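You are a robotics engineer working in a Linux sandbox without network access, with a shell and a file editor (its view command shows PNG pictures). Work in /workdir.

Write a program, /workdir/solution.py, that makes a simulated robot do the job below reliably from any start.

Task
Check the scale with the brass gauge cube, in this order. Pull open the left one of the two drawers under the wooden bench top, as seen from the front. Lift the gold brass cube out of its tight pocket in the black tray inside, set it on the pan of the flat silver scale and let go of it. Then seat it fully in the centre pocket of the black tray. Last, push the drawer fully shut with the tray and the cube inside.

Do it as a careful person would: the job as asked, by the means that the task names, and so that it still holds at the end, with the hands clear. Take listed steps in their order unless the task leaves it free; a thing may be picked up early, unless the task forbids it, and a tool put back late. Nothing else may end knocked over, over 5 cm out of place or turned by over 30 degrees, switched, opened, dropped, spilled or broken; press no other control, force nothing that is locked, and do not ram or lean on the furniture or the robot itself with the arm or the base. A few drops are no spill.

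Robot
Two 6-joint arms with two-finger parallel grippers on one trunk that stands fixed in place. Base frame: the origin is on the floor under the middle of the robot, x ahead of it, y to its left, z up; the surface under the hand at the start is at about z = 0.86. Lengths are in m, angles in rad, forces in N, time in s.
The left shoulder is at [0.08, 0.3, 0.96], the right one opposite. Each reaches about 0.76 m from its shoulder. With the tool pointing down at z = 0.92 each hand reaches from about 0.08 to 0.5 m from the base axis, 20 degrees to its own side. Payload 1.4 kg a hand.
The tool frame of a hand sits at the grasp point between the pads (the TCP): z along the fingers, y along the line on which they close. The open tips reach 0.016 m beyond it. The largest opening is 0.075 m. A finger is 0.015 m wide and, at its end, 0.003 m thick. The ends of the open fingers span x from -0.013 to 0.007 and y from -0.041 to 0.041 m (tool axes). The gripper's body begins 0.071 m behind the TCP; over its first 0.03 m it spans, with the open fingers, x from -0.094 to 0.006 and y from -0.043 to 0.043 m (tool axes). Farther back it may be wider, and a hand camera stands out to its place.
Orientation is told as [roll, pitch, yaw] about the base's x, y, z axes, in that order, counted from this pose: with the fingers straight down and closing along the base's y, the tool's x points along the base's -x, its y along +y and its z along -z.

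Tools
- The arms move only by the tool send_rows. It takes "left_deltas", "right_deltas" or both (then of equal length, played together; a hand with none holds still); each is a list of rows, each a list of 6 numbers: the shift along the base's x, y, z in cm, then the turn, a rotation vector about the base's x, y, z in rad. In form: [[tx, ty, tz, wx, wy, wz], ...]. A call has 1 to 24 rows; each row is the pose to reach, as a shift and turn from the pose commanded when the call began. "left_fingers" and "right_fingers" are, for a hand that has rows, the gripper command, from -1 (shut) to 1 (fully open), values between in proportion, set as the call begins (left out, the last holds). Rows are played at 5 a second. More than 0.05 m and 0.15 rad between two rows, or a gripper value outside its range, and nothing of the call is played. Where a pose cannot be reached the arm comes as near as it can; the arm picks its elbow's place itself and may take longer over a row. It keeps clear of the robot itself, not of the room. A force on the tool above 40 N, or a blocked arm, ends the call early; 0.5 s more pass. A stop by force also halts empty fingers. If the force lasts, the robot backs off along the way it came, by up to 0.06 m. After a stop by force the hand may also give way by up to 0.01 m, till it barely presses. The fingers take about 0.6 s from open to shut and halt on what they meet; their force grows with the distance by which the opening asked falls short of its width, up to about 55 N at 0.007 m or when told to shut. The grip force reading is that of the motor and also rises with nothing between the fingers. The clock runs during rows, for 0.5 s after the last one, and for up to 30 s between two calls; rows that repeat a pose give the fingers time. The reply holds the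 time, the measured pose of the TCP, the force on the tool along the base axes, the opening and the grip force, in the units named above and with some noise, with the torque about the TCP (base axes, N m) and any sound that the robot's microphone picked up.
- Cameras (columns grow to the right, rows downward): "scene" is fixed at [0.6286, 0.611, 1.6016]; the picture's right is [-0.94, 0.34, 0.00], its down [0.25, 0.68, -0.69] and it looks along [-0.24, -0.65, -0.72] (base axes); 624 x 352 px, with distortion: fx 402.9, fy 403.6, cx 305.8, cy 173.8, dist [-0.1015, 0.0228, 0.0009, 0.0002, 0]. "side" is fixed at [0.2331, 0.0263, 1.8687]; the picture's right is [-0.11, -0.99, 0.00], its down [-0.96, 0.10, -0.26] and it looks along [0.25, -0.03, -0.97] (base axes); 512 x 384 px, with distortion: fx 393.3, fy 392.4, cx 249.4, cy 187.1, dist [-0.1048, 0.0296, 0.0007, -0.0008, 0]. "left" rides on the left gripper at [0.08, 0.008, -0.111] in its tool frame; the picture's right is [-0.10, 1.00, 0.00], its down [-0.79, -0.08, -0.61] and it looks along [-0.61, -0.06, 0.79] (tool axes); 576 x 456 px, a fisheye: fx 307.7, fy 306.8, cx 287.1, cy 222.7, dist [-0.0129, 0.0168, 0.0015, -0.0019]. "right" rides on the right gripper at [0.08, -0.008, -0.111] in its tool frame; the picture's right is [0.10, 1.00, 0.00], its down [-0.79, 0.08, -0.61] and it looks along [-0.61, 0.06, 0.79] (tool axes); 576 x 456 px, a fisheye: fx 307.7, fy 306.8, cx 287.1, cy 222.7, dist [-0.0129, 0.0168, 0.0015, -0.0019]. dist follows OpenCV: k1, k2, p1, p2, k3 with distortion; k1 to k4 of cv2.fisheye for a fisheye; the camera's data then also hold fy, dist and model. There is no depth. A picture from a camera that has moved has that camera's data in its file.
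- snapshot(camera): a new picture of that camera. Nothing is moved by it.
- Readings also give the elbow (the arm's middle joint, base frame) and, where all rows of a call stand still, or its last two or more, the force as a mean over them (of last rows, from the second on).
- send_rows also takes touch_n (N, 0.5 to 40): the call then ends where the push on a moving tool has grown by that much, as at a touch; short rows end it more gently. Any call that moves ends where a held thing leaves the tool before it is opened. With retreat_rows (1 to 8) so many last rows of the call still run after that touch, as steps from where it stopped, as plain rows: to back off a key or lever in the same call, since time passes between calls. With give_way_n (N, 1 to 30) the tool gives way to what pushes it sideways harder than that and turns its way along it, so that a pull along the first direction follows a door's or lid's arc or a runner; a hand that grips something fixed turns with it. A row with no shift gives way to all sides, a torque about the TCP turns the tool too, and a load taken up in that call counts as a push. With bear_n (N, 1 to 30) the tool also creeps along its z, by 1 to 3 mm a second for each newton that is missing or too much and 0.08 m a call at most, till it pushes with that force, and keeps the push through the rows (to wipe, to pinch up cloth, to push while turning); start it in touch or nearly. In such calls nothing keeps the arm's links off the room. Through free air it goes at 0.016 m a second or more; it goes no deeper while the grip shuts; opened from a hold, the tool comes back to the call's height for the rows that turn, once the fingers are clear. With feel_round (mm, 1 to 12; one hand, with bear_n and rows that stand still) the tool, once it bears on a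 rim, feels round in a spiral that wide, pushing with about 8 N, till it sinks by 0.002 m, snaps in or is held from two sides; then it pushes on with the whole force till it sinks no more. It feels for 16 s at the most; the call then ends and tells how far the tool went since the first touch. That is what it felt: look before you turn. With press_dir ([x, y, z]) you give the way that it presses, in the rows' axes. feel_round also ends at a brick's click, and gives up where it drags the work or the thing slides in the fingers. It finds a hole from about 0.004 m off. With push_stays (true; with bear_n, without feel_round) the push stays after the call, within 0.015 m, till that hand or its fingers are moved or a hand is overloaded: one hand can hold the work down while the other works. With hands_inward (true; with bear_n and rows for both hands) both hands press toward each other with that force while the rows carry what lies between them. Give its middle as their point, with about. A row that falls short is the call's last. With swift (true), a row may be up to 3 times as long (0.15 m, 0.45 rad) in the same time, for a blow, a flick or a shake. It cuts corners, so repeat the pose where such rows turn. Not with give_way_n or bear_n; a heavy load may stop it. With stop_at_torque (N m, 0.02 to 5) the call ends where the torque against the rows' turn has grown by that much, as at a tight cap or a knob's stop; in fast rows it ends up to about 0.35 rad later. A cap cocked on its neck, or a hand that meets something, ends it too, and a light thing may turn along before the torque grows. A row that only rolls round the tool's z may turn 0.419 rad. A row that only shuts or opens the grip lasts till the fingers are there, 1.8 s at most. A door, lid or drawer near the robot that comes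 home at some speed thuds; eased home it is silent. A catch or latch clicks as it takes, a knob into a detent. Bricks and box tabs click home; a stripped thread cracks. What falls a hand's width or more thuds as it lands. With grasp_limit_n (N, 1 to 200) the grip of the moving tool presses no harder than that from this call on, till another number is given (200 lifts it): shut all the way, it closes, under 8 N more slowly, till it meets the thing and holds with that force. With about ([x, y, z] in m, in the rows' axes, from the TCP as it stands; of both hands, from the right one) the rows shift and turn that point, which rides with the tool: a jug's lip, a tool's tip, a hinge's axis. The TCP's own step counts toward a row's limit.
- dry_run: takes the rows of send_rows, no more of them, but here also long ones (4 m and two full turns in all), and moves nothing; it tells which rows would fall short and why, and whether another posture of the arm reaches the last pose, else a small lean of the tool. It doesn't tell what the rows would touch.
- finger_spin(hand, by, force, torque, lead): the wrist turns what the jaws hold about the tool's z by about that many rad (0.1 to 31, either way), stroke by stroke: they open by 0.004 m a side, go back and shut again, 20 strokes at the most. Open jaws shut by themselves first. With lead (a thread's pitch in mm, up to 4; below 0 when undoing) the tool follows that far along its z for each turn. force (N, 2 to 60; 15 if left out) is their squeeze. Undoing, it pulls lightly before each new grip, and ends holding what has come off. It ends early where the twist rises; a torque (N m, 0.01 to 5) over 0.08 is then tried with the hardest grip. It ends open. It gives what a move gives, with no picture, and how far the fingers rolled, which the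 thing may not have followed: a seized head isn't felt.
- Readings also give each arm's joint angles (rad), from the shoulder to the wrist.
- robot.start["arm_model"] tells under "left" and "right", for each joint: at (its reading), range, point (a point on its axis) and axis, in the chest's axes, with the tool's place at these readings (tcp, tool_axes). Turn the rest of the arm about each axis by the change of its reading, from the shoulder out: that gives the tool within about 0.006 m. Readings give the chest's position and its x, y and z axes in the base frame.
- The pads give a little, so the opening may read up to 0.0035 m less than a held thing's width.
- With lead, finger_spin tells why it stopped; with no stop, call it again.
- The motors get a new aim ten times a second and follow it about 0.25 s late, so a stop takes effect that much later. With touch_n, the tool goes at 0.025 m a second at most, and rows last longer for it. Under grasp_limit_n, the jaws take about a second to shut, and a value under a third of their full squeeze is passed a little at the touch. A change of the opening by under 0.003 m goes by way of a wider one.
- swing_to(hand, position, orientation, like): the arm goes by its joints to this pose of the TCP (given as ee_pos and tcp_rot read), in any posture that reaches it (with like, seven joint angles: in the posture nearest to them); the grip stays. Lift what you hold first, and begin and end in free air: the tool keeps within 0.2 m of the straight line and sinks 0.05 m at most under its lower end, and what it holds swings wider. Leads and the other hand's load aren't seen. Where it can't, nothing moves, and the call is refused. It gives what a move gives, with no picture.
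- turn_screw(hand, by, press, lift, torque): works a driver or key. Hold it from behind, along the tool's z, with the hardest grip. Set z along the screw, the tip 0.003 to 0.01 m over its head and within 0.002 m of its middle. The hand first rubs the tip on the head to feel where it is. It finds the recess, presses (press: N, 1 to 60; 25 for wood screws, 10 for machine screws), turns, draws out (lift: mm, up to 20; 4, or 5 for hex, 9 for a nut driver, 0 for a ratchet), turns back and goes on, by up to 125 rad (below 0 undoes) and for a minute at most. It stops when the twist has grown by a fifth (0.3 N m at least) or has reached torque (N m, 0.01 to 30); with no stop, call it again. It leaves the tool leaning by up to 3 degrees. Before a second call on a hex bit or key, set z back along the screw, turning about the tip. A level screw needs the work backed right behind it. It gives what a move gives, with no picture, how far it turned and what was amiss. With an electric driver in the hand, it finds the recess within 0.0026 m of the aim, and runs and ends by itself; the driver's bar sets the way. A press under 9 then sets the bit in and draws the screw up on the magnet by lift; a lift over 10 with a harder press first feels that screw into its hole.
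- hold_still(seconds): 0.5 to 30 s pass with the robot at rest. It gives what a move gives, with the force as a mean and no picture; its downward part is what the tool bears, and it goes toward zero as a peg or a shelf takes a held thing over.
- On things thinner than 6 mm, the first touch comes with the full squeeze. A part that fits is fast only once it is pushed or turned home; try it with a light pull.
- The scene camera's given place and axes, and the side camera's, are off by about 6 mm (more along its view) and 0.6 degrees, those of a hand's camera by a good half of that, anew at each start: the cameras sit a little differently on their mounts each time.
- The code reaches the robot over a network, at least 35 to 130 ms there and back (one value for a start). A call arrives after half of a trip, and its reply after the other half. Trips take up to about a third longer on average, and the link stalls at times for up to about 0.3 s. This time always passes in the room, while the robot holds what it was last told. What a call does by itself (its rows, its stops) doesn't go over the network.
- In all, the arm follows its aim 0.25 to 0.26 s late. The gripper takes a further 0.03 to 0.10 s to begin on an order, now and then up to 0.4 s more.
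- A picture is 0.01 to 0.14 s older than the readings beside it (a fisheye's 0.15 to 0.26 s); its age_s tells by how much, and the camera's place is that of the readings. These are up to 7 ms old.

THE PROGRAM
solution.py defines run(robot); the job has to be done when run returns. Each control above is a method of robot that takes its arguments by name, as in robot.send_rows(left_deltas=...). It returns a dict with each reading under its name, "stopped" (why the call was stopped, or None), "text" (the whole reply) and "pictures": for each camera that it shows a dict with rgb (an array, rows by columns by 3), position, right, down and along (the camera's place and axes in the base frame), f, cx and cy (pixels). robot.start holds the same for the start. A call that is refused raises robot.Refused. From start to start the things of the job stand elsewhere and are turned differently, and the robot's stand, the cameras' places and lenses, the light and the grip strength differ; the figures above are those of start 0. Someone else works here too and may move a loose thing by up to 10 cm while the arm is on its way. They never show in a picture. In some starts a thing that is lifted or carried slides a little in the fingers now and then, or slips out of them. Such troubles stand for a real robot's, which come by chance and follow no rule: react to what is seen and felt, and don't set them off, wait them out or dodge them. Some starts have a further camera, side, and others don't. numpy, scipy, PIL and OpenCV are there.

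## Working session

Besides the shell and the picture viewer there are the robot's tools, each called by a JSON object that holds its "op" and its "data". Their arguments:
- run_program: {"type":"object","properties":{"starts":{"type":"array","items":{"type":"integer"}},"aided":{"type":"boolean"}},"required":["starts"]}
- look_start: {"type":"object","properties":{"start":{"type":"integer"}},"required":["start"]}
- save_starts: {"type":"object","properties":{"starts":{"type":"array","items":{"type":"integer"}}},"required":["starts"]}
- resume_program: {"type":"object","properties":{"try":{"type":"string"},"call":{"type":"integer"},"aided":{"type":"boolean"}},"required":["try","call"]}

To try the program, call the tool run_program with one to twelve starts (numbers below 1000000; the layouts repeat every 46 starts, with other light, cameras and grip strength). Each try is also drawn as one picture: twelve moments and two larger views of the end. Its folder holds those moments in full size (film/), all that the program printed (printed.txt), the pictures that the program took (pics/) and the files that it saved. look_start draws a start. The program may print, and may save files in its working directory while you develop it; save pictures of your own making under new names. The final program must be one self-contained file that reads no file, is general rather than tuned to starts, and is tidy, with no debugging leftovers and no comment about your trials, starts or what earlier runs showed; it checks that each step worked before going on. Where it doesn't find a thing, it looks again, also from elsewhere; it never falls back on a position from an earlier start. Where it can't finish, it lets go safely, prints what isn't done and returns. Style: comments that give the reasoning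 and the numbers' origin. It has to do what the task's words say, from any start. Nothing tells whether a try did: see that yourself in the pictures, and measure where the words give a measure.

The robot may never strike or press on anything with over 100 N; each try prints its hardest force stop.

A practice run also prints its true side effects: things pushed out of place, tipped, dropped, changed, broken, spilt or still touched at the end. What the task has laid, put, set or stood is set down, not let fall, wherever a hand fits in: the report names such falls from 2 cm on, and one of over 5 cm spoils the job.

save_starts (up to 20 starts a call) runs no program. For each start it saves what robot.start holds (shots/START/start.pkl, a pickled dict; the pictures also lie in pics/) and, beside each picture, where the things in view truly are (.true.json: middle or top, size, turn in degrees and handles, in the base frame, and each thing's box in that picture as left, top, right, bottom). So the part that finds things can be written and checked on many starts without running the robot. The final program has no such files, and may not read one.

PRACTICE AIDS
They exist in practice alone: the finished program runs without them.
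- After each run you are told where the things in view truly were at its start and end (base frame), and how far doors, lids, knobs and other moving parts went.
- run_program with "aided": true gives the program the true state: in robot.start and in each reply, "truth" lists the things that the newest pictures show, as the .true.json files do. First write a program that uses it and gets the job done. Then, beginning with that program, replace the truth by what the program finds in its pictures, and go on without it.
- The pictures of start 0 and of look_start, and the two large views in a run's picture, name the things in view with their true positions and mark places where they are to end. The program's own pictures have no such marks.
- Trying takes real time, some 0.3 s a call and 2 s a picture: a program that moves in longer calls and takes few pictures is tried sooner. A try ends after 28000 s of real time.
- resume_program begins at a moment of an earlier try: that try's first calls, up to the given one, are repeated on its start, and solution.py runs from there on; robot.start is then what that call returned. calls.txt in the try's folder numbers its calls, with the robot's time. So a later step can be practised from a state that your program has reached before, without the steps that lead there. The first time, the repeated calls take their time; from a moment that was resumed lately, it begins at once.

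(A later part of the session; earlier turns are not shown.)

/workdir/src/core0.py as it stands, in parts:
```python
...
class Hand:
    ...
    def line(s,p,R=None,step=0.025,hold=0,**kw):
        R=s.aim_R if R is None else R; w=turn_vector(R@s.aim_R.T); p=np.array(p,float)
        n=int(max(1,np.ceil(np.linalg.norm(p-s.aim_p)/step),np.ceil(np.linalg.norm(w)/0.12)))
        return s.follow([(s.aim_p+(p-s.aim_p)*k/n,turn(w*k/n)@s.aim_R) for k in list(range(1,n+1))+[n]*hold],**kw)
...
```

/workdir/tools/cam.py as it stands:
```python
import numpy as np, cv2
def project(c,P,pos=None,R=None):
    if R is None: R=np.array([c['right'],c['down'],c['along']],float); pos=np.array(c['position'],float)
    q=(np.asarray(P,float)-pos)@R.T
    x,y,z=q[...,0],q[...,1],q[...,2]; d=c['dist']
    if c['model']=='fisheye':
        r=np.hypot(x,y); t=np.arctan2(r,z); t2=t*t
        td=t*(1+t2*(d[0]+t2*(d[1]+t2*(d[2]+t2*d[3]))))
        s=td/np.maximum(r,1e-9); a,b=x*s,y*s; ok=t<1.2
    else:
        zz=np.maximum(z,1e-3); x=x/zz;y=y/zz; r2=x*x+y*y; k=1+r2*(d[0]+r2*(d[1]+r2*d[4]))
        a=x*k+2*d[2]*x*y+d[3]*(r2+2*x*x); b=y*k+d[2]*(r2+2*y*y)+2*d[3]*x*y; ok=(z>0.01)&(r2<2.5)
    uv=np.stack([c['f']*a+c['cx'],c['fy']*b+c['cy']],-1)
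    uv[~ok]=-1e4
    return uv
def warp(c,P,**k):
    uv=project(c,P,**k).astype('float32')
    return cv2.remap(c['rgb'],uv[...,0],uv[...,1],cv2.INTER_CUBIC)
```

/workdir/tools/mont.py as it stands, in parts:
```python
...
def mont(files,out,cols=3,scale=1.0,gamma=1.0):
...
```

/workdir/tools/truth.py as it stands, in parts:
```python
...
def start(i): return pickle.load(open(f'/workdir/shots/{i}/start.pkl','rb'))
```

{"op": "run_program", "data": {"starts": [2,3,4,5,10,11], "aided": true}}

```text
start 2: the program ran to its end; ended at 39 s after 27 calls; force stops 0; side effects: brass cube was dragged, not carried; picture: runs/009_start2/film.png
truly, at the start (base frame, m): left inspection bench drawer middle [0.78, -0.308, 0.737], slid to 0.0 (shut 0.0, open 0.445); parts scale pan top [0.614, -0.402, 0.878], turned -135.0 degrees; parts scale tare button middle [0.501, -0.367, 0.879], slid to -0.0 (shut 0.0, open 0.002); parts scale middle [0.601, -0.389, 0.869], turned -135.0 degrees; hand brush middle [0.247, -0.644, 0.899], turned -132.0 degrees
truly, at the end (base frame, m): left inspection bench drawer middle [0.533, -0.061, 0.737], slid to 0.3493 (shut 0.0, open 0.445); brass cube middle [0.443, -0.242, 0.727], turned -135.0 degrees; parts scale pan top [0.614, -0.402, 0.878], turned -135.0 degrees; black sample tray middle centre pocket top [0.503, -0.242, 0.715], turned -135.0 degrees; parts scale tare button middle [0.501, -0.367, 0.879], slid to -0.0 (shut 0.0, open 0.002); parts scale middle [0.601, -0.389, 0.869], turned -135.0 degrees; plastic cube middle [0.562, -0.242, 0.727], turned -135.0 degrees; black sample tray middle [0.503, -0.242, 0.712], turned -135.0 degrees; steel cube middle [0.503, -0.183, 0.727], turned -135.0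 degrees; blue cube tray middle [0.771, -0.205, 0.865], turned -135.0 degrees; hand brush middle [0.247, -0.644, 0.899], turned -132.0 degrees; press ram middle [0.863, -0.467, 1.07], slid to -0.0 (shut 0.0, open 0.038); inspection card middle [0.467, -0.778, 0.86], turned -131.0 degrees
truly, parts that move: left inspection bench drawer slides from 0 (shut) to 445 (open) mm: 0 at the start, 0 to 349.3 on the way, 349.3 at the end; parts scale tare button slides from 0 (shut) to 2 (open) mm: -0 at the start, -0 to -0 on the way, -0 at the end; press ram slides from 0 (shut) to 38 (open) mm: -0 at the start, -0 to -0 on the way, -0 at the end

start 3: the program ran to its end; ended at 38 s after 28 calls; force stops 0; side effects: brass cube was dragged, not carried; picture: runs/009_start3/film.png
truly, at the start (base frame, m): left inspection bench drawer middle [0.819, -0.016, 0.737], slid to 0.0 (shut 0.0, open 0.445); parts scale pan top [0.768, -0.2, 0.878], turned -90.0 degrees; blue cube tray middle [0.74, 0.05, 0.865], turned -90.0 degrees
truly, at the end (base frame, m): left inspection bench drawer middle [0.538, -0.016, 0.737], slid to 0.2811 (shut 0.0, open 0.445); brass cube middle [0.471, -0.097, 0.727], turned -90.0 degrees; parts scale pan top [0.768, -0.2, 0.878], turned -90.0 degrees; black sample tray middle centre pocket top [0.513, -0.055, 0.715], turned -90.0 degrees; parts scale tare button middle [0.664, -0.255, 0.879], slid to -0.0 (shut 0.0, open 0.002); parts scale middle [0.75, -0.2, 0.869], turned -90.0 degrees; blue cube tray middle [0.74, 0.05, 0.865], turned -90.0 degrees; black sample tray middle [0.513, -0.055, 0.712], turned -90.0 degrees; plastic cube middle [0.555, -0.013, 0.727], turned -90.0 degrees; steel cube middle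 [0.471, -0.013, 0.727], turned -90.0 degrees; press ram middle [0.99, -0.07, 1.07], slid to -0.0 (shut 0.0, open 0.038)
truly, parts that move: left inspection bench drawer slides from 0 (shut) to 445 (open) mm: 0 at the start, 0 to 336.1 on the way, 281.1 at the end; parts scale tare button slides from 0 (shut) to 2 (open) mm: -0 at the start, -0 to -0 on the way, -0 at the end; press ram slides from 0 (shut) to 38 (open) mm: -0 at the start, -0 to -0 on the way, -0 at the end

start 4: the program ran to its end; ended at 37 s after 27 calls; force stops 0; side effects: brass cube was dragged, not carried; picture: runs/009_start4/film.png
truly, at the start (base frame, m): left inspection bench drawer middle [0.78, -0.237, 0.737], slid to 0.0 (shut 0.0, open 0.445); parts scale pan top [0.614, -0.331, 0.878], turned -135.0 degrees; hand brush middle [0.247, -0.573, 0.899], turned -132.0 degrees; parts scale tare button middle [0.501, -0.296, 0.879], slid to -0.0 (shut 0.0, open 0.002); inspection card middle [0.467, -0.707, 0.86], turned -131.0 degrees; right inspection bench drawer middle [0.28, -0.738, 0.737], slid to 0.0 (shut 0.0, open 0.445); parts scale middle [0.601, -0.318, 0.869], turned -135.0 degrees; reject dish middle [0.396, -0.863, 0.881], turned -135.0 degrees
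truly, at the end (base frame, m): left inspection bench drawer middle [0.525, 0.018, 0.737], slid to 0.3605 (shut 0.0, open 0.445); brass cube middle [0.396, -0.016, 0.727], turned -135.0 degrees; parts scale pan top [0.614, -0.331, 0.878], turned -135.0 degrees; black sample tray middle centre pocket top [0.456, -0.016, 0.715], turned -135.0 degrees; parts scale tare button middle [0.501, -0.296, 0.879], slid to -0.0 (shut 0.0, open 0.002); parts scale middle [0.601, -0.318, 0.869], turned -135.0 degrees; blue cube tray middle [0.771, -0.134, 0.865], turned -135.0 degrees; hand brush middle [0.247, -0.573, 0.899], turned -132.0 degrees; plastic cube middle [0.515, -0.016, 0.727], turned -135.0 degrees; black sample tray middle [0.456, -0.016, 0.712], turned -135.0 degrees; inspection card middle [0.467, -0.707, 0.86], turned -131.0 degrees; press ram middle [0.863, -0.396, 1.07], slid to -0.0 (shut 0.0, open 0.038); steel cube middle [0.456, 0.043, 0.727], turned -135.0 degrees
truly, parts that move: left inspection bench drawer slides from 0 (shut) to 445 (open) mm: 0 at the start, 0 to 360.5 on the way, 360.5 at the end; parts scale tare button slides from 0 (shut) to 2 (open) mm: -0 at the start, -0 to -0 on the way, -0 at the end; right inspection bench drawer slides from 0 (shut) to 445 (open) mm: 0 at the start, 0 to 0 on the way, 0 at the end; press ram slides from 0 (shut) to 38 (open) mm: -0 at the start, -0 to -0 on the way, -0 at the end

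start 5: the program ran to its end; ended at 39 s after 27 calls; force stops 0; side effects: brass cube was dragged, not carried; picture: runs/009_start5/film.png
truly, at the start (base frame, m): left inspection bench drawer middle [0.869, 0.034, 0.737], slid to 0.0 (shut 0.0, open 0.445); parts scale pan top [0.818, -0.15, 0.878], turned -90.0 degrees; parts scale tare button middle [0.714, -0.205, 0.879], slid to -0.0 (shut 0.0, open 0.002)
truly, at the end (base frame, m): left inspection bench drawer middle [0.504, 0.034, 0.737], slid to 0.3653 (shut 0.0, open 0.445); brass cube middle [0.492, -0.158, 0.727], turned -90.0 degrees; parts scale pan top [0.818, -0.15, 0.878], turned -90.0 degrees; black sample tray middle centre pocket top [0.534, -0.116, 0.715], turned -90.0 degrees; parts scale tare button middle [0.714, -0.205, 0.879], slid to -0.0 (shut 0.0, open 0.002); parts scale middle [0.8, -0.15, 0.869], turned -90.0 degrees; plastic cube middle [0.576, -0.074, 0.727], turned -90.0 degrees; black sample tray middle [0.534, -0.116, 0.712], turned -90.0 degrees; steel cube middle [0.492, -0.074, 0.727], turned -90.0 degrees; blue cube tray middle [0.79, 0.1, 0.865], turned -90.0 degrees; press ram middle [1.04, -0.02, 1.07], slid to -0.0 (shut 0.0, open 0.038); hand brush middle [0.73, -0.58, 0.899], turned -87.0 degrees
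truly, parts that move: left inspection bench drawer slides from 0 (shut) to 445 (open) mm: 0 at the start, 0 to 365.3 on the way, 365.3 at the end; parts scale tare button slides from 0 (shut) to 2 (open) mm: -0 at the start, -0 to -0 on the way, -0 at the end; press ram slides from 0 (shut) to 38 (open) mm: -0 at the start, -0 to -0 on the way, -0 at the end

start 10: the program ran to its end; ended at 40 s after 28 calls; force stops 0; side effects: brass cube was dragged, not carried; picture: runs/009_start10/film.png
truly, at the start (base frame, m): left inspection bench drawer middle [0.819, 0.084, 0.737], slid to 0.0 (shut 0.0, open 0.445); parts scale pan top [0.768, -0.1, 0.878], turned -90.0 degrees; parts scale tare button middle [0.664, -0.155, 0.879], slid to -0.0 (shut 0.0, open 0.002); hand brush middle [0.68, -0.53, 0.899], turned -87.0 degrees; parts scale middle [0.75, -0.1, 0.869], turned -90.0 degrees
truly, at the end (base frame, m): left inspection bench drawer middle [0.467, 0.084, 0.737], slid to 0.3527 (shut 0.0, open 0.445); brass cube middle [0.399, 0.022, 0.727], turned -90.0 degrees; parts scale pan top [0.768, -0.1, 0.878], turned -90.0 degrees; black sample tray middle centre pocket top [0.441, 0.064, 0.715], turned -90.0 degrees; parts scale tare button middle [0.664, -0.155, 0.879], slid to -0.0 (shut 0.0, open 0.002); parts scale middle [0.75, -0.1, 0.869], turned -90.0 degrees; blue cube tray middle [0.74, 0.15, 0.865], turned -90.0 degrees; plastic cube middle [0.483, 0.106, 0.727], turned -90.0 degrees; black sample tray middle [0.441, 0.064, 0.712], turned -90.0 degrees; steel cube middle [0.399, 0.106, 0.727], turned -90.0 degrees; press ram middle [0.99, 0.03, 1.07], slid to -0.0 (shut 0.0, open 0.038); hand brush middle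 [0.68, -0.53, 0.899], turned -87.0 degrees
truly, parts that move: left inspection bench drawer slides from 0 (shut) to 445 (open) mm: 0 at the start, 0 to 352.7 on the way, 352.7 at the end; parts scale tare button slides from 0 (shut) to 2 (open) mm: -0 at the start, -0 to -0 on the way, -0 at the end; press ram slides from 0 (shut) to 38 (open) mm: -0 at the start, -0 to -0 on the way, -0 at the end

start 11: the program ran to its end; ended at 42 s after 28 calls; force stops 0; side effects: brass cube was dragged, not carried; picture: runs/009_start11/film.png
truly, at the start (base frame, m): left inspection bench drawer middle [0.819, 0.184, 0.737], slid to 0.0 (shut 0.0, open 0.445); parts scale pan top [0.768, 0.0, 0.878], turned -90.0 degrees; hand brush middle [0.68, -0.43, 0.899], turned -87.0 degrees; parts scale tare button middle [0.664, -0.055, 0.879], slid to -0.0 (shut 0.0, open 0.002)
truly, at the end (base frame, m): left inspection bench drawer middle [0.498, 0.184, 0.737], slid to 0.3212 (shut 0.0, open 0.445); brass cube middle [0.543, -0.008, 0.727], turned -90.0 degrees; parts scale pan top [0.768, 0.0, 0.878], turned -90.0 degrees; black sample tray middle centre pocket top [0.585, 0.034, 0.715], turned -90.0 degrees; parts scale tare button middle [0.664, -0.055, 0.879], slid to -0.0 (shut 0.0, open 0.002); parts scale middle [0.75, 0.0, 0.869], turned -90.0 degrees; black sample tray middle [0.585, 0.034, 0.712], turned -90.0 degrees; plastic cube middle [0.627, 0.076, 0.727], turned -90.0 degrees; steel cube middle [0.543, 0.076, 0.727], turned -90.0 degrees; blue cube tray middle [0.74, 0.25, 0.865], turned -90.0 degrees; hand brush middle [0.68, -0.43, 0.899], turned -87.0 degrees; press ram middle [0.99, 0.13, 1.07], slid to -0.0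 (shut 0.0, open 0.038)
truly, parts that move: left inspection bench drawer slides from 0 (shut) to 445 (open) mm: 0 at the start, 0 to 321.2 on the way, 321.2 at the end; parts scale tare button slides from 0 (shut) to 2 (open) mm: -0 at the start, -0 to -0 on the way, -0 at the end; press ram slides from 0 (shut) to 38 (open) mm: -0 at the start, -0 to -0 on the way, -0 at the end
```

```bash
cd /workdir; for s in 2 3 4 5 10 11; do echo == $s; grep -E "^\(|REL black sample tray [-0-9]| shut | pull | open | back |short|reach" runs/009_start$s/log.txt | cut -c1-330; done
```

```text
== 2
(0.305, 'right', -1, -20, 0, 68, 35)
r shut t=15.9 p=[ 0.6432 -0.1701  0.7616] err=[0.2 0.9 7.1] [ 0.9 -1.4 -1.1] F=[-4.6 -0.6  3.5] gap=0.0115 53.0 q=[ 0.47  1.27  1.08 -0.5  -0.82  1.01] 
r pull t=20.7 p=[0.3896 0.0854 0.7639] err=[ 15.3 -12.3   5.9] [-1.2 -3.  -2.4] F=[-0.2 -7.8  1.6] gap=0.0115 52.7 q=[ 1.07  1.17  0.78  0.75 -0.72 -0.14] 
r open t=22.1 p=[0.3813 0.092  0.7605] err=[ 7.  -5.7  2.5] [-0.5 -1.4 -1.1] F=[-0.4 -4.7  1.2] gap=0.0354 0.6 q=[ 1.09  1.17  0.78  0.75 -0.69 -0.13] 
r back t=23.4 p=[0.3401 0.1017 0.7967] err=[ 3.2 -4.4 -7.5] [-1.2 -0.4 -0.1] F=[ 0.4 -0.6 -1.1] gap=0.0352 0.2 q=[ 1.17  1.08  0.79  0.89 -0.69 -0.21] 
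== 3
(0.345, 'left', 1, 0, 0, 68, 35)
l shut t=17.0 p=[ 0.6289 -0.0213  0.78  ] err=[ 2.9 -5.3 29.7] [-3.9 -4.3  2.7] F=[-2.1 -2.   4.3] gap=0.0087 54.2 q=[-0.73  1.38  0.8  -0.44  0.71 -1.22] 
l pull t=21.6 p=[ 0.2846 -0.0371  0.7544] err=[ 38.6 -21.1  -3.6] [-6.  -4.6  1.1] F=[ 2.7 -8.7 -9.6] gap=0.0093 53.9 q=[-1.26  0.76  1.68  0.12  0.63 -0.37] ["left hand out of reach, approached as far as the arm can: row 20 (row 20: the arm would meet the robot's body; short by 0.01 m and 0.017 rad)"]
l open t=23.0 p=[ 0.2847 -0.0377  0.754 ] err=[ 38.7 -21.7  -4. ] [-6.4 -4.5  1.3] F=[ 1.8  0.4 -0.1] gap=0.0354 0.0 q=[-1.26  0.76  1.69  0.12  0.62 -0.36] ["left hand out of reach, approached as far as the arm can: row 1 (row 1: the arm can't take that pose from this posture; short by 0.0 m and 0.105 rad)"]
l back t=24.2 p=[ 0.2512 -0.0164  0.79  ] err=[ 39.6  -0.4 -17.1] [-5.8 -4.1  1.1] F=[ 1.6 -1.7 -1. ] gap=0.0354 0.0 q=[-1.33  0.59  1.8   0.23  0.64 -0.28] ["left hand out of reach, approached as far as the arm can: row 3 (row 3: the arm would meet the robot's body; short by 0.016 m and 0.0 rad)"]
l rise t=25.0 p=[ 0.251  -0.0158  0.7955] err=[  39.4    0.2 -131.6] [-5.7 -4.1  1.1] F=[ 1.  -3.3 -1.7] gap=0.0354 0.0 q=[-1.33  0.58  1.8   0.25  0.64 -0.28] ["left hand out of reach, approached as far as the arm can: row 1 (row 1: the arm would meet the robot's body; short by 0.018 m and 0.0 rad)"]
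r up t=36.2 p=[ 0.4794 -0.0558  0.9387] err=[ 0.3 -0.8 -6.4] [ 0.6 -0.6  0.1] F=[-7.7 -4.7 -1.8] gap=0.075 0.0 q=[ 0.51  1.03  0.18  1.52 -0.08 -0.5 ] ['right hand out of reach, approached as far as the arm can: row 6 (row 6: joint 4 at its end (1 is at the shoulder); short by 0.009 m and 0.0 rad)']
== 4
(np.float64(0.31156736411747626), 'left', -1, 0, 0, 74, 25)
l shut t=15.4 p=[ 0.6468 -0.1004  0.7621] err=[ 3.8 -0.4 10.2] [-0.8 -1.  -0.1] F=[-9.3  5.1  5.3] gap=0.0112 49.6 q=[-0.47  1.56  0.6  -0.56 -0.31  1.48] 
l pull t=20.3 p=[0.3925 0.1609 0.7614] err=[18.2 -7.8  3.4] [-0.9 -4.8 -1.7] F=[ 6.1 -3.2 -7.3] gap=0.0112 50.7 q=[-0.18  0.5   2.1  -0.14 -0.25  0.98] 
l open t=21.6 p=[0.38   0.1638 0.7574] err=[ 5.7 -4.9 -0.6] [-0.5 -1.1 -0.8] F=[ 2.9 -1.2 -2.6] gap=0.0356 0.4 q=[-0.18  0.5   2.1  -0.08 -0.25  1.  ] 
l back t=22.8 p=[0.3598 0.1864 0.8105] err=[ 3.4 -0.2 -1.9] [ 0.2 -0.2  0.1] F=[ 3.  -0.8 -3.4] gap=0.0351 0.1 q=[-0.12  0.25  2.14  0.15 -0.26  0.95] 
r up t=34.5 p=[0.4309 0.0083 0.9295] err=[ -1.1   0.3 -15.6] [ 0.7 -0.3  0.1] F=[-4.8 -3.8 -1. ] gap=0.0751 0.0 q=[ 0.66  0.95  0.37  1.54 -0.17 -1.44] ['right hand out of reach, approached as far as the arm can: row 6 (row 6: joint 4 at its end (1 is at the shoulder); short by 0.019 m and 0.0 rad)']
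== 5
(0.345, 'left', 1, 0, 0, 68, 35)
l shut t=16.1 p=[0.6789 0.0306 0.7616] err=[ 2.9 -3.4 12.6] [-3.4 -1.8  1.2] F=[-2.2  0.7  2.6] gap=0.0112 52.5 q=[-0.59  1.45  0.71 -0.41  0.55 -1.28] 
l pull t=20.9 p=[0.3046 0.0239 0.7554] err=[  8.6 -10.1  -2.6] [-4.8 -1.7  2.9] F=[ 3.7 -0.6 -3.3] gap=0.0112 52.8 q=[-1.13  0.65  1.9   0.01  0.55 -0.46] 
l open t=22.4 p=[0.2975 0.035  0.7543] err=[ 1.5  1.  -3.7] [-0.3 -0.4  0.5] F=[ 1.2 -2.3 -2.9] gap=0.0352 0.1 q=[-1.14  0.65  1.91  0.06  0.56 -0.5 ] 
l back t=23.7 p=[0.2618 0.0338 0.8028] err=[ 0.2 -0.2 -4.3] [ 0.2  0.7 -0.3] F=[ 1.  -2.5 -3.5] gap=0.0352 0.1 q=[-1.24  0.47  1.92  0.3   0.56 -0.4 ] 
== 10
(0.33499999999999996, 'left', 1, 0, 0, 68, 25)
l shut t=16.9 p=[0.6228 0.083  0.7518] err=[-3.2 -1.  -1.2] [ 0.   1.  -0.1] F=[-2.9  1.6  1.5] gap=0.0111 49.8 q=[-0.57  1.22  1.28 -0.7   0.52 -1.33] 
l pull t=21.6 p=[0.2677 0.0884 0.77  ] err=[21.7  4.4 12. ] [ 2.1 -6.3  0.8] F=[5.6 0.1 0.7] gap=0.011 49.7 q=[-1.13  0.47  2.11  0.11  0.51 -0.49] 
l open t=23.0 p=[0.2585 0.0851 0.7646] err=[12.5  1.1  6.6] [ 0.8 -3.5  0.7] F=[3.8 0.1 1.3] gap=0.0355 1.4 q=[-1.14  0.47  2.11  0.12  0.46 -0.47] 
l back t=23.9 p=[0.2445 0.0843 0.7715] err=[ 23.9   0.3 -40.9] [ 0.3 -1.3  0.5] F=[ 3.1 -5.9 -4.8] gap=0.0349 0.1 q=[-1.17  0.42  2.12  0.18  0.42 -0.43] ["left hand out of reach, approached as far as the arm can: row 1 (row 1: the arm would meet the robot's body; short by 0.005 m and 0.0 rad)"]
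== 11
(0.285, 'left', 1, 30, 0, 68, 35)
l shut t=17.9 p=[0.6238 0.1816 0.7535] err=[-2.2 -2.4  1.2] [-2.9 -2.5  1.3] F=[-4.8  0.4  1.7] gap=0.0114 51.8 q=[-0.49  1.32  1.06 -0.47  0.96 -1.2 ] 
l pull t=22.5 p=[0.2863 0.179  0.7583] err=[40.3 -5.   0.3] [-4.  -8.8  3.4] F=[ 4.8  2.3 -0.5] gap=0.0114 52.3 q=[-1.02  0.71  2.02  0.34  0.84 -0.19] ["left hand out of reach, approached as far as the arm can: row 20 (row 20: the arm would meet the robot's body; short by 0.009 m and 0.017 rad)"]
l open t=24.0 p=[0.2769 0.1824 0.7585] err=[30.9 -1.6  0.5] [-0.9 -3.8  0.4] F=[ 0.5 -0.5 -0.8] gap=0.0357 0.1 q=[-1.04  0.71  2.02  0.38  0.8  -0.25] 
l back t=24.9 p=[0.2754 0.1837 0.7593] err=[ 59.2  29.7 -41.3] [-0.3 -3.3  0.3] F=[ 1.3  0.6 -0.7] gap=0.0357 0.1 q=[-1.04  0.71  2.02  0.39  0.8  -0.25] ["left hand out of reach, approached as far as the arm can: row 1 (row 1: the arm would meet the robot's body; short by 0.018 m and 0.0 rad)"]
```

View /workdir/runs/009_start3/film.png

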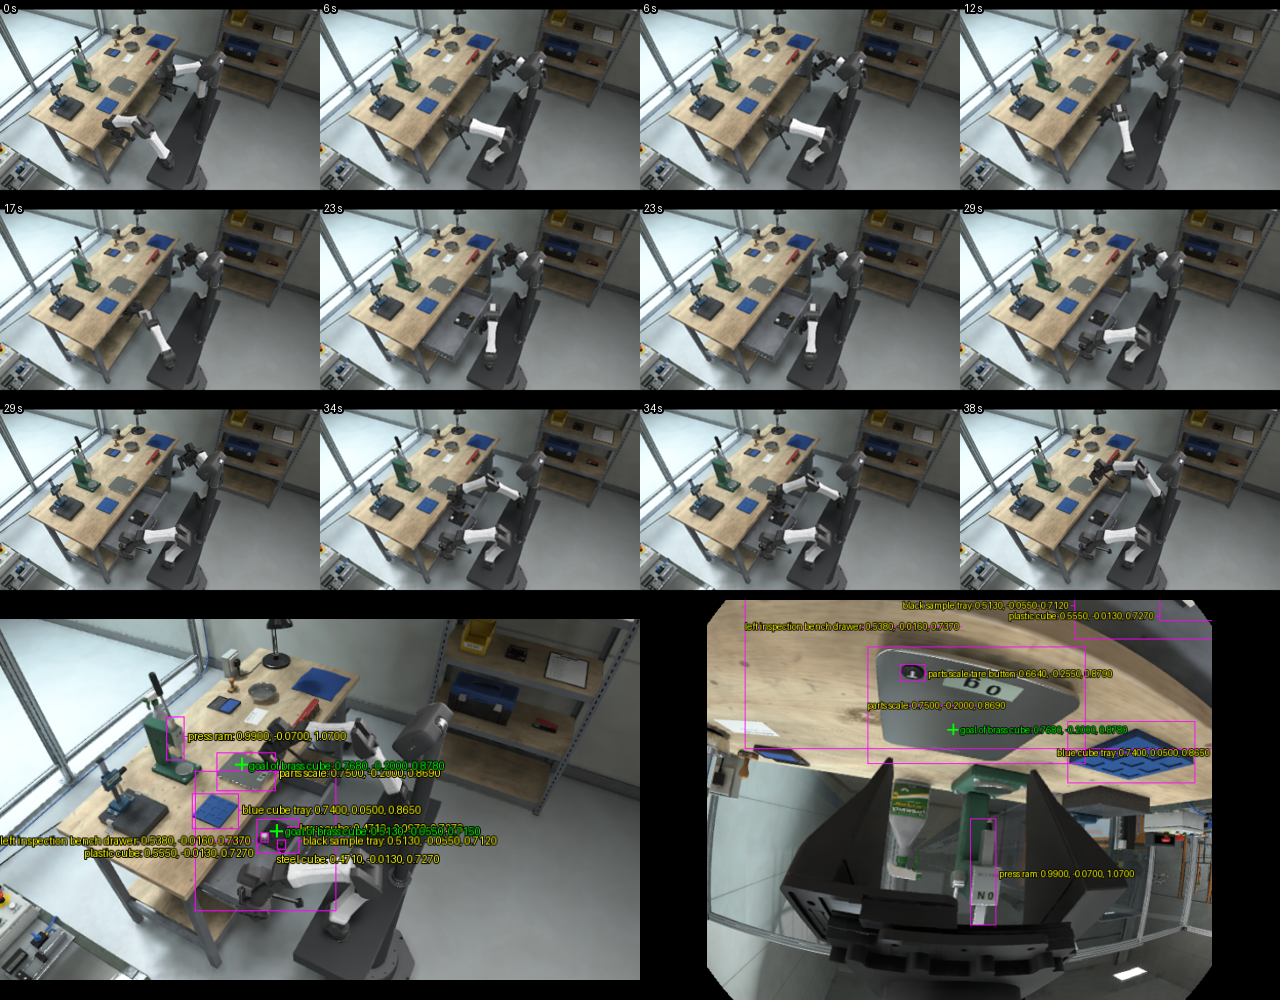

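```bash
cd /workdir; cat > tools/wire.py <<'E'
import sys,pickle,numpy as np,cv2
sys.path.insert(0,'/workdir/tools')
from cam import project
def box_edges(lo,hi):
    import itertools
    C=np.array(list(itertools.product(*zip(lo,hi))),float)
    return [(C[i],C[j]) for i in range(8) for j in range(i) if bin(i^j).count('1')==1]
def draw(im,c,edges,T=None,col=(0,255,0),k=2,**kw):
    for a,b in edges:
        P=np.linspace(a,b,30)
        if T is not None: P=P@T[0].T+T[1]
        uv=project(c,P,**kw)
        for p,q in zip(uv,uv[1:]):
            if p[0]>-1e3 and q[0]>-1e3: cv2.line(im,tuple(((p*k+(k-1)/2)*16).astype(int)),tuple(((q*k+(k-1)/2)*16).astype(int)),col,1,cv2.LINE_AA,4)
def big(c,k=2,gamma=0.7):
    im=cv2.resize(c['rgb'][...,::-1],None,fx=k,fy=k,interpolation=cv2.INTER_CUBIC); return ((im/255.)**gamma*255).astype('uint8')
def load(run): return pickle.load(open(f'/workdir/runs/{run}/log.pkl','rb'))
def pics(run): return [(t,s,p,R,list(r['pictures'].values())[0],r) for t,s,p,R,r in load(run) if r.get('pictures')]
E
cat > /tmp/a.py <<'E'
import sys; sys.path.insert(0,'/workdir/tools')
from wire import *; from mont import mont
ims=[]
for run in ('009_start5','009_start10'):
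  for t,s,p,R,c,r in pics(run):
    if t=='fixed':
        T={x['name']:x for x in r['truth']}; d=T['left inspection bench drawer']; H=np.array(d['handles'][0]); u=-np.array(d['axis']); u/=np.linalg.norm(u); B=np.array([u,np.cross([0,0,1],u),[0,0,1]]).T
        H[2]=0; im=big(c,1.5 if 0 else 2)
        draw(im,c,box_edges((0.035,-0.35,0.69),(0.053,0.35,0.81)),(B,H))
        draw(im,c,box_edges((0.053,-0.32,0.707),(0.55,0.32,0.79)),(B,H),(255,0,0))
        draw(im,c,box_edges((-0.016,-1.15,0.82),(0.7,0.446,0.86)),(B,H+d['now']*u),(0,0,255))
        draw(im,c,box_edges((-0.06,-0.4,0.85),(0.14,0.4,0.893)),None,(0,255,255))
        ims.append(im)
mont(ims,'/tmp/m.png',2,0.8)
E
python3 /tmp/a.py
```

```text
(no output)
```

View /tmp/m.png

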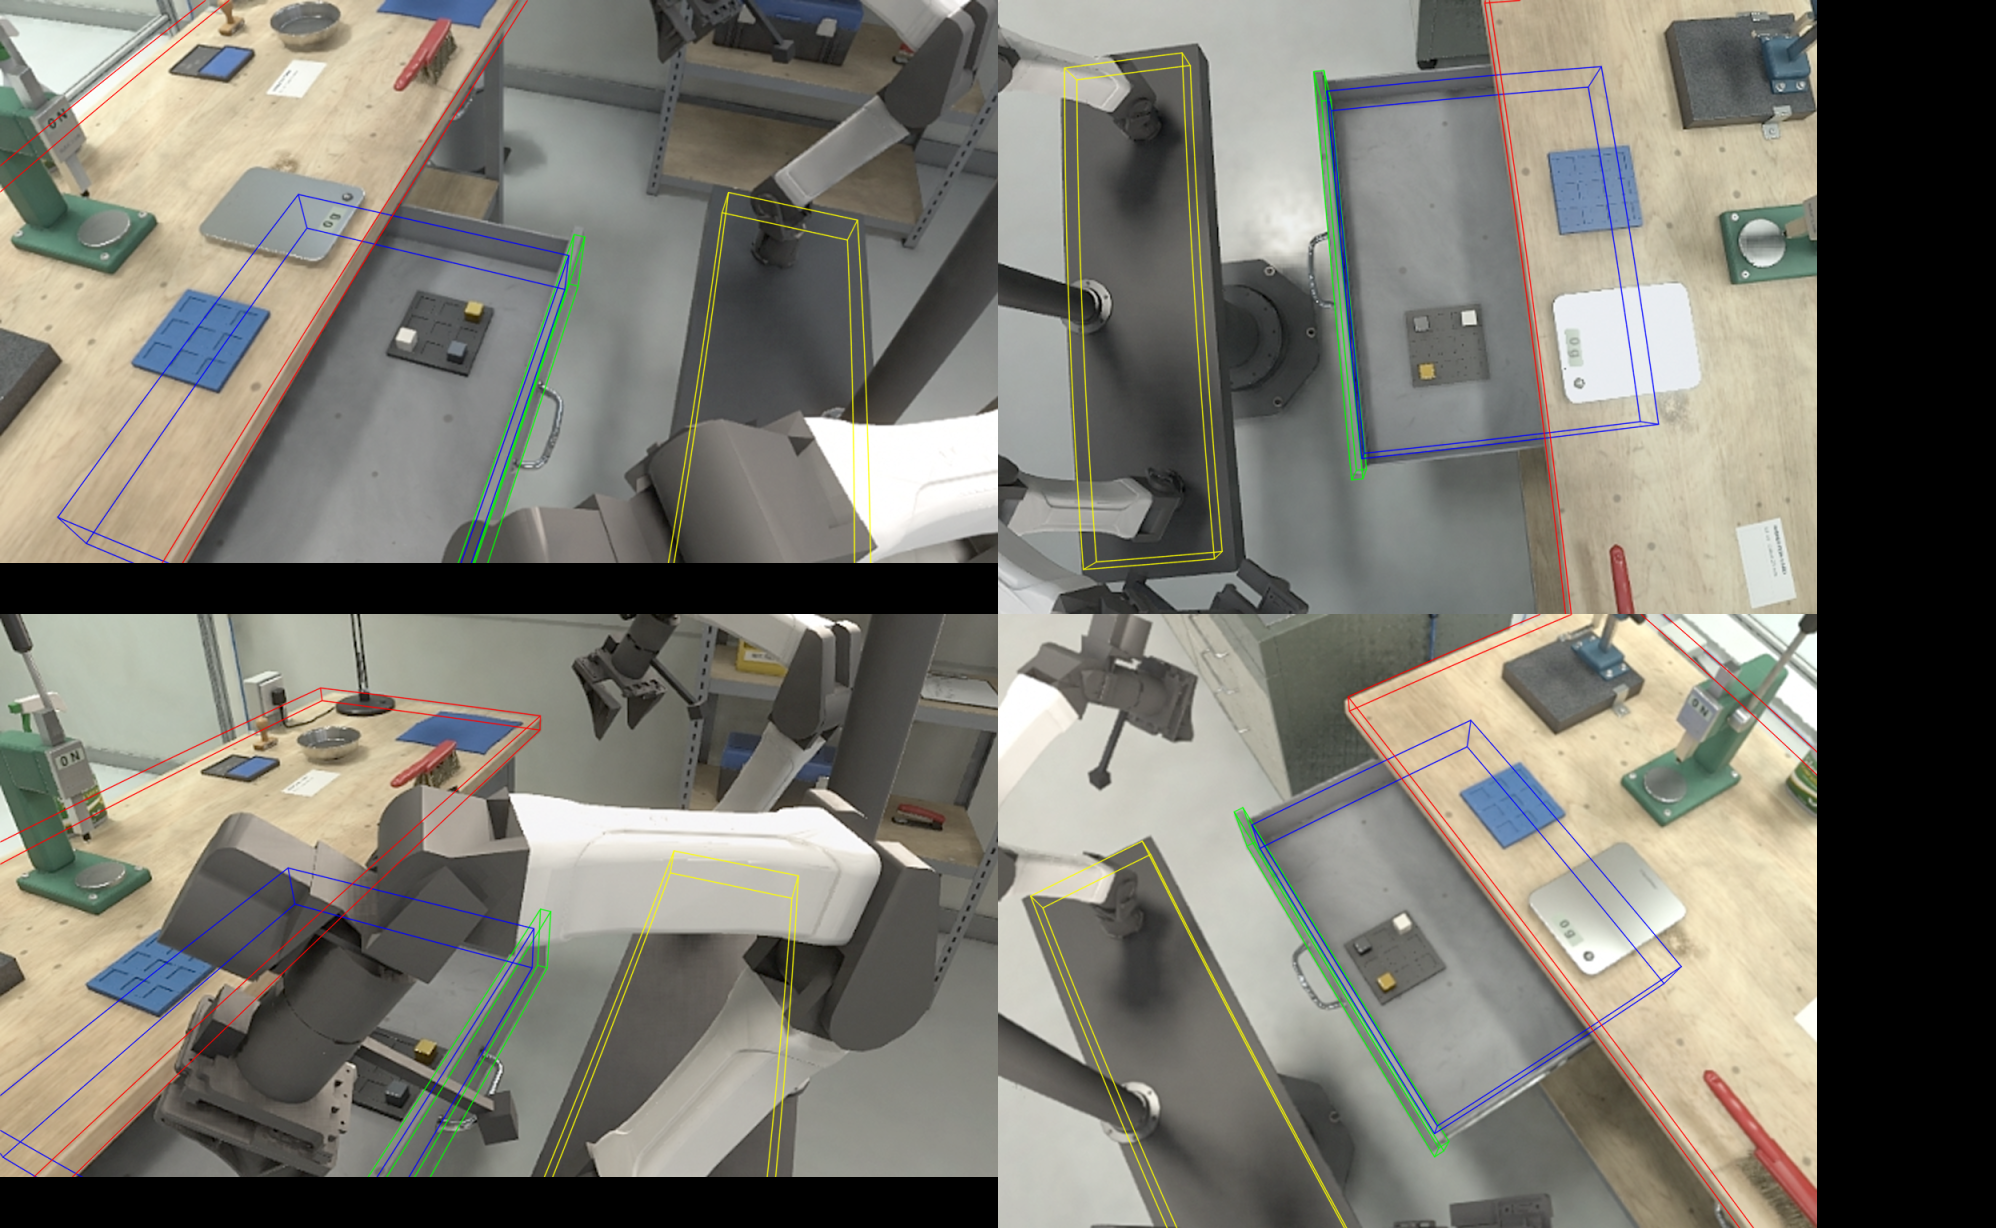

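```bash
cd /workdir; cat > /tmp/a.py <<'E'
import sys; sys.path.insert(0,'/workdir/tools')
from wire import *; from mont import mont
ims=[]
for tag in ('tray1','scale'):
 for s in (2,3,4,5,10,11):
  for t,sd,p,R,c,r in pics(f'009_start{s}'):
    if t==tag: ims.append(c['rgb'][:330,:,::-1])
mont(ims,'/tmp/m.png',3,1)
E
python3 /tmp/a.py
```

```text
(no output)
```

View /tmp/m.png

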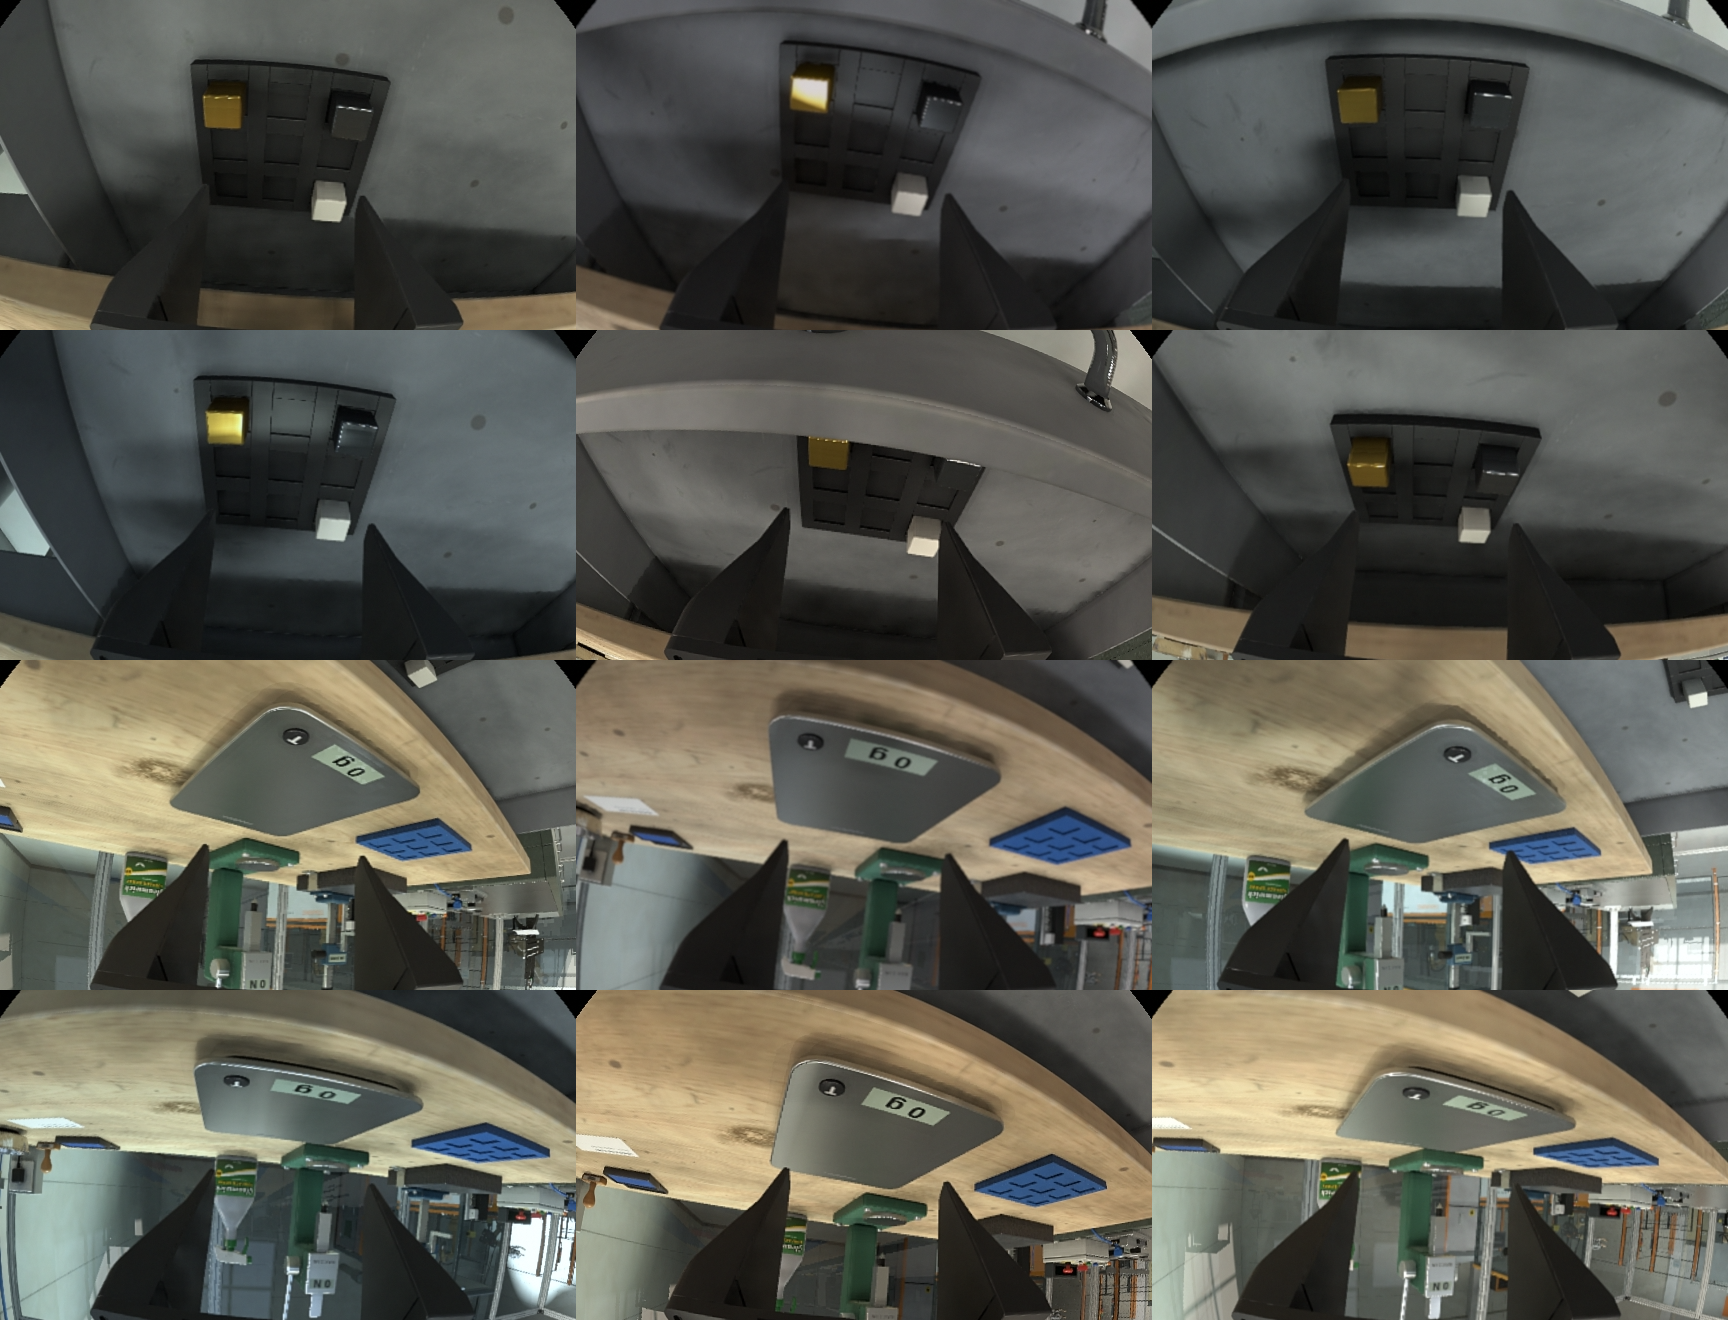

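```bash
cd /workdir; cat runs/009_start5/pics/*_right.json | tail -1 | head -c 900; echo; cat > /tmp/a.py <<'E'
import sys; sys.path.insert(0,'/workdir/tools')
from wire import *; from mont import mont; from cam import warp; from truth import start
ims=[]
X,Y=np.meshgrid(np.arange(-0.15,0.3,0.002),np.arange(0.5,-0.5,-0.002))
S=[start(i) for i in range(60)]
for z in (0.80,0.83,0.86,0.89,0.92):
    acc=np.zeros(X.shape); n=np.zeros(X.shape)+1e-3
    for s in S:
        for k in ('side','scene'):
            c=s['pictures'][k]; P=np.stack([X,Y,X*0+z],-1); g=np.log(warp(c,P).mean(-1)+10); uv=project(c,P); ok=(uv[...,0]>5)&(uv[...,1]>5)&(uv[...,0]<c['rgb'].shape[1]-5)&(uv[...,1]<c['rgb'].shape[0]-5)
            m=np.minimum(np.hypot(*np.gradient(g)),0.08); acc+=m*ok; n+=ok
    im=cv2.cvtColor(np.clip(acc/n*6000,0,255).astype('uint8'),cv2.COLOR_GRAY2BGR)
    for x in (-0.1,0,0.1,0.2): cv2.line(im,(int((x+.15)/.002),0),(int((x+.15)/.002),15),(0,0,255))
    for y in (-.4,0,.4): cv2.line(im,(0,int((.5-y)/.002)),(15,int((.5-y)/.002)),(0,0,255))
    ims.append(im)
    pr=(acc/n)[150:350].mean(0); i=np.argmax(pr[120:])+120; j=np.argmax(pr[:70]); py=(acc/n)[:,60:130].mean(1)
    print(z,'front',X[0,i].round(3),pr[i].round(4),'back',X[0,j].round(3),pr[j].round(4),'ends',Y[np.argmax(py[:70]),0].round(3),Y[430+np.argmax(py[430:]),0].round(3))
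mont(ims,'/tmp/m.png',5,1.3)
E
python3 /tmp/a.py
```

```text
{"position": [0.2335, -0.2459, 1.1132], "right": [-0.0964, 0.9954, 0.004], "down": [0.7869, 0.0738, 0.6126], "along": [0.6095, 0.0623, -0.7904], "f": 307.7, "cx": 287.1, "cy": 222.7, "fy": 306.8, "dist": [-0.0129, 0.0168, 0.0015, -0.0019], "model": "fisheye", "age_s": 0.228}{"position": [0.1838, -0.352, 1.1035], "right": [-0.3972, 0.9151, -0.0701], "down": [0.0921, 0.1157, 0.9891], "along": [0.9131, 0.3864, -0.1302], "f": 307.7, "cx": 287.1, "cy": 222.7, "fy": 306.8, "dist": [-0.0129, 0.0168, 0.0015, -0.0019], "model": "fisheye", "age_s": 0.242}{"position": [0.4017, -0.124, 1.0042], "right": [-0.0996, 0.9949, -0.0141], "down": [0.6649, 0.0771, 0.7431], "along": [0.7403, 0.0646, -0.6691], "f": 307.7, "cx": 287.1, "cy": 222.7, "fy": 306.8, "dist": [-0.0129, 0.0168, 0.0015, -0.0019], "model": "fisheye", "age_s": 0.22}{"position": [0.403, -0.1238, 0.9167], "right": [-0.0969, 0.9952, -0.0118]
0.8 front 0.164 0.0402 back -0.094 0.033 ends 0.43 -0.444
0.83 front 0.168 0.0395 back -0.088 0.0352 ends 0.438 -0.452
0.86 front 0.168 0.0413 back -0.078 0.039 ends 0.432 -0.43
0.89 front 0.166 0.0357 back -0.068 0.0385 ends 0.424 -0.418
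0.92 front 0.174 0.0302 back -0.058 0.0328 ends 0.362 -0.404
```

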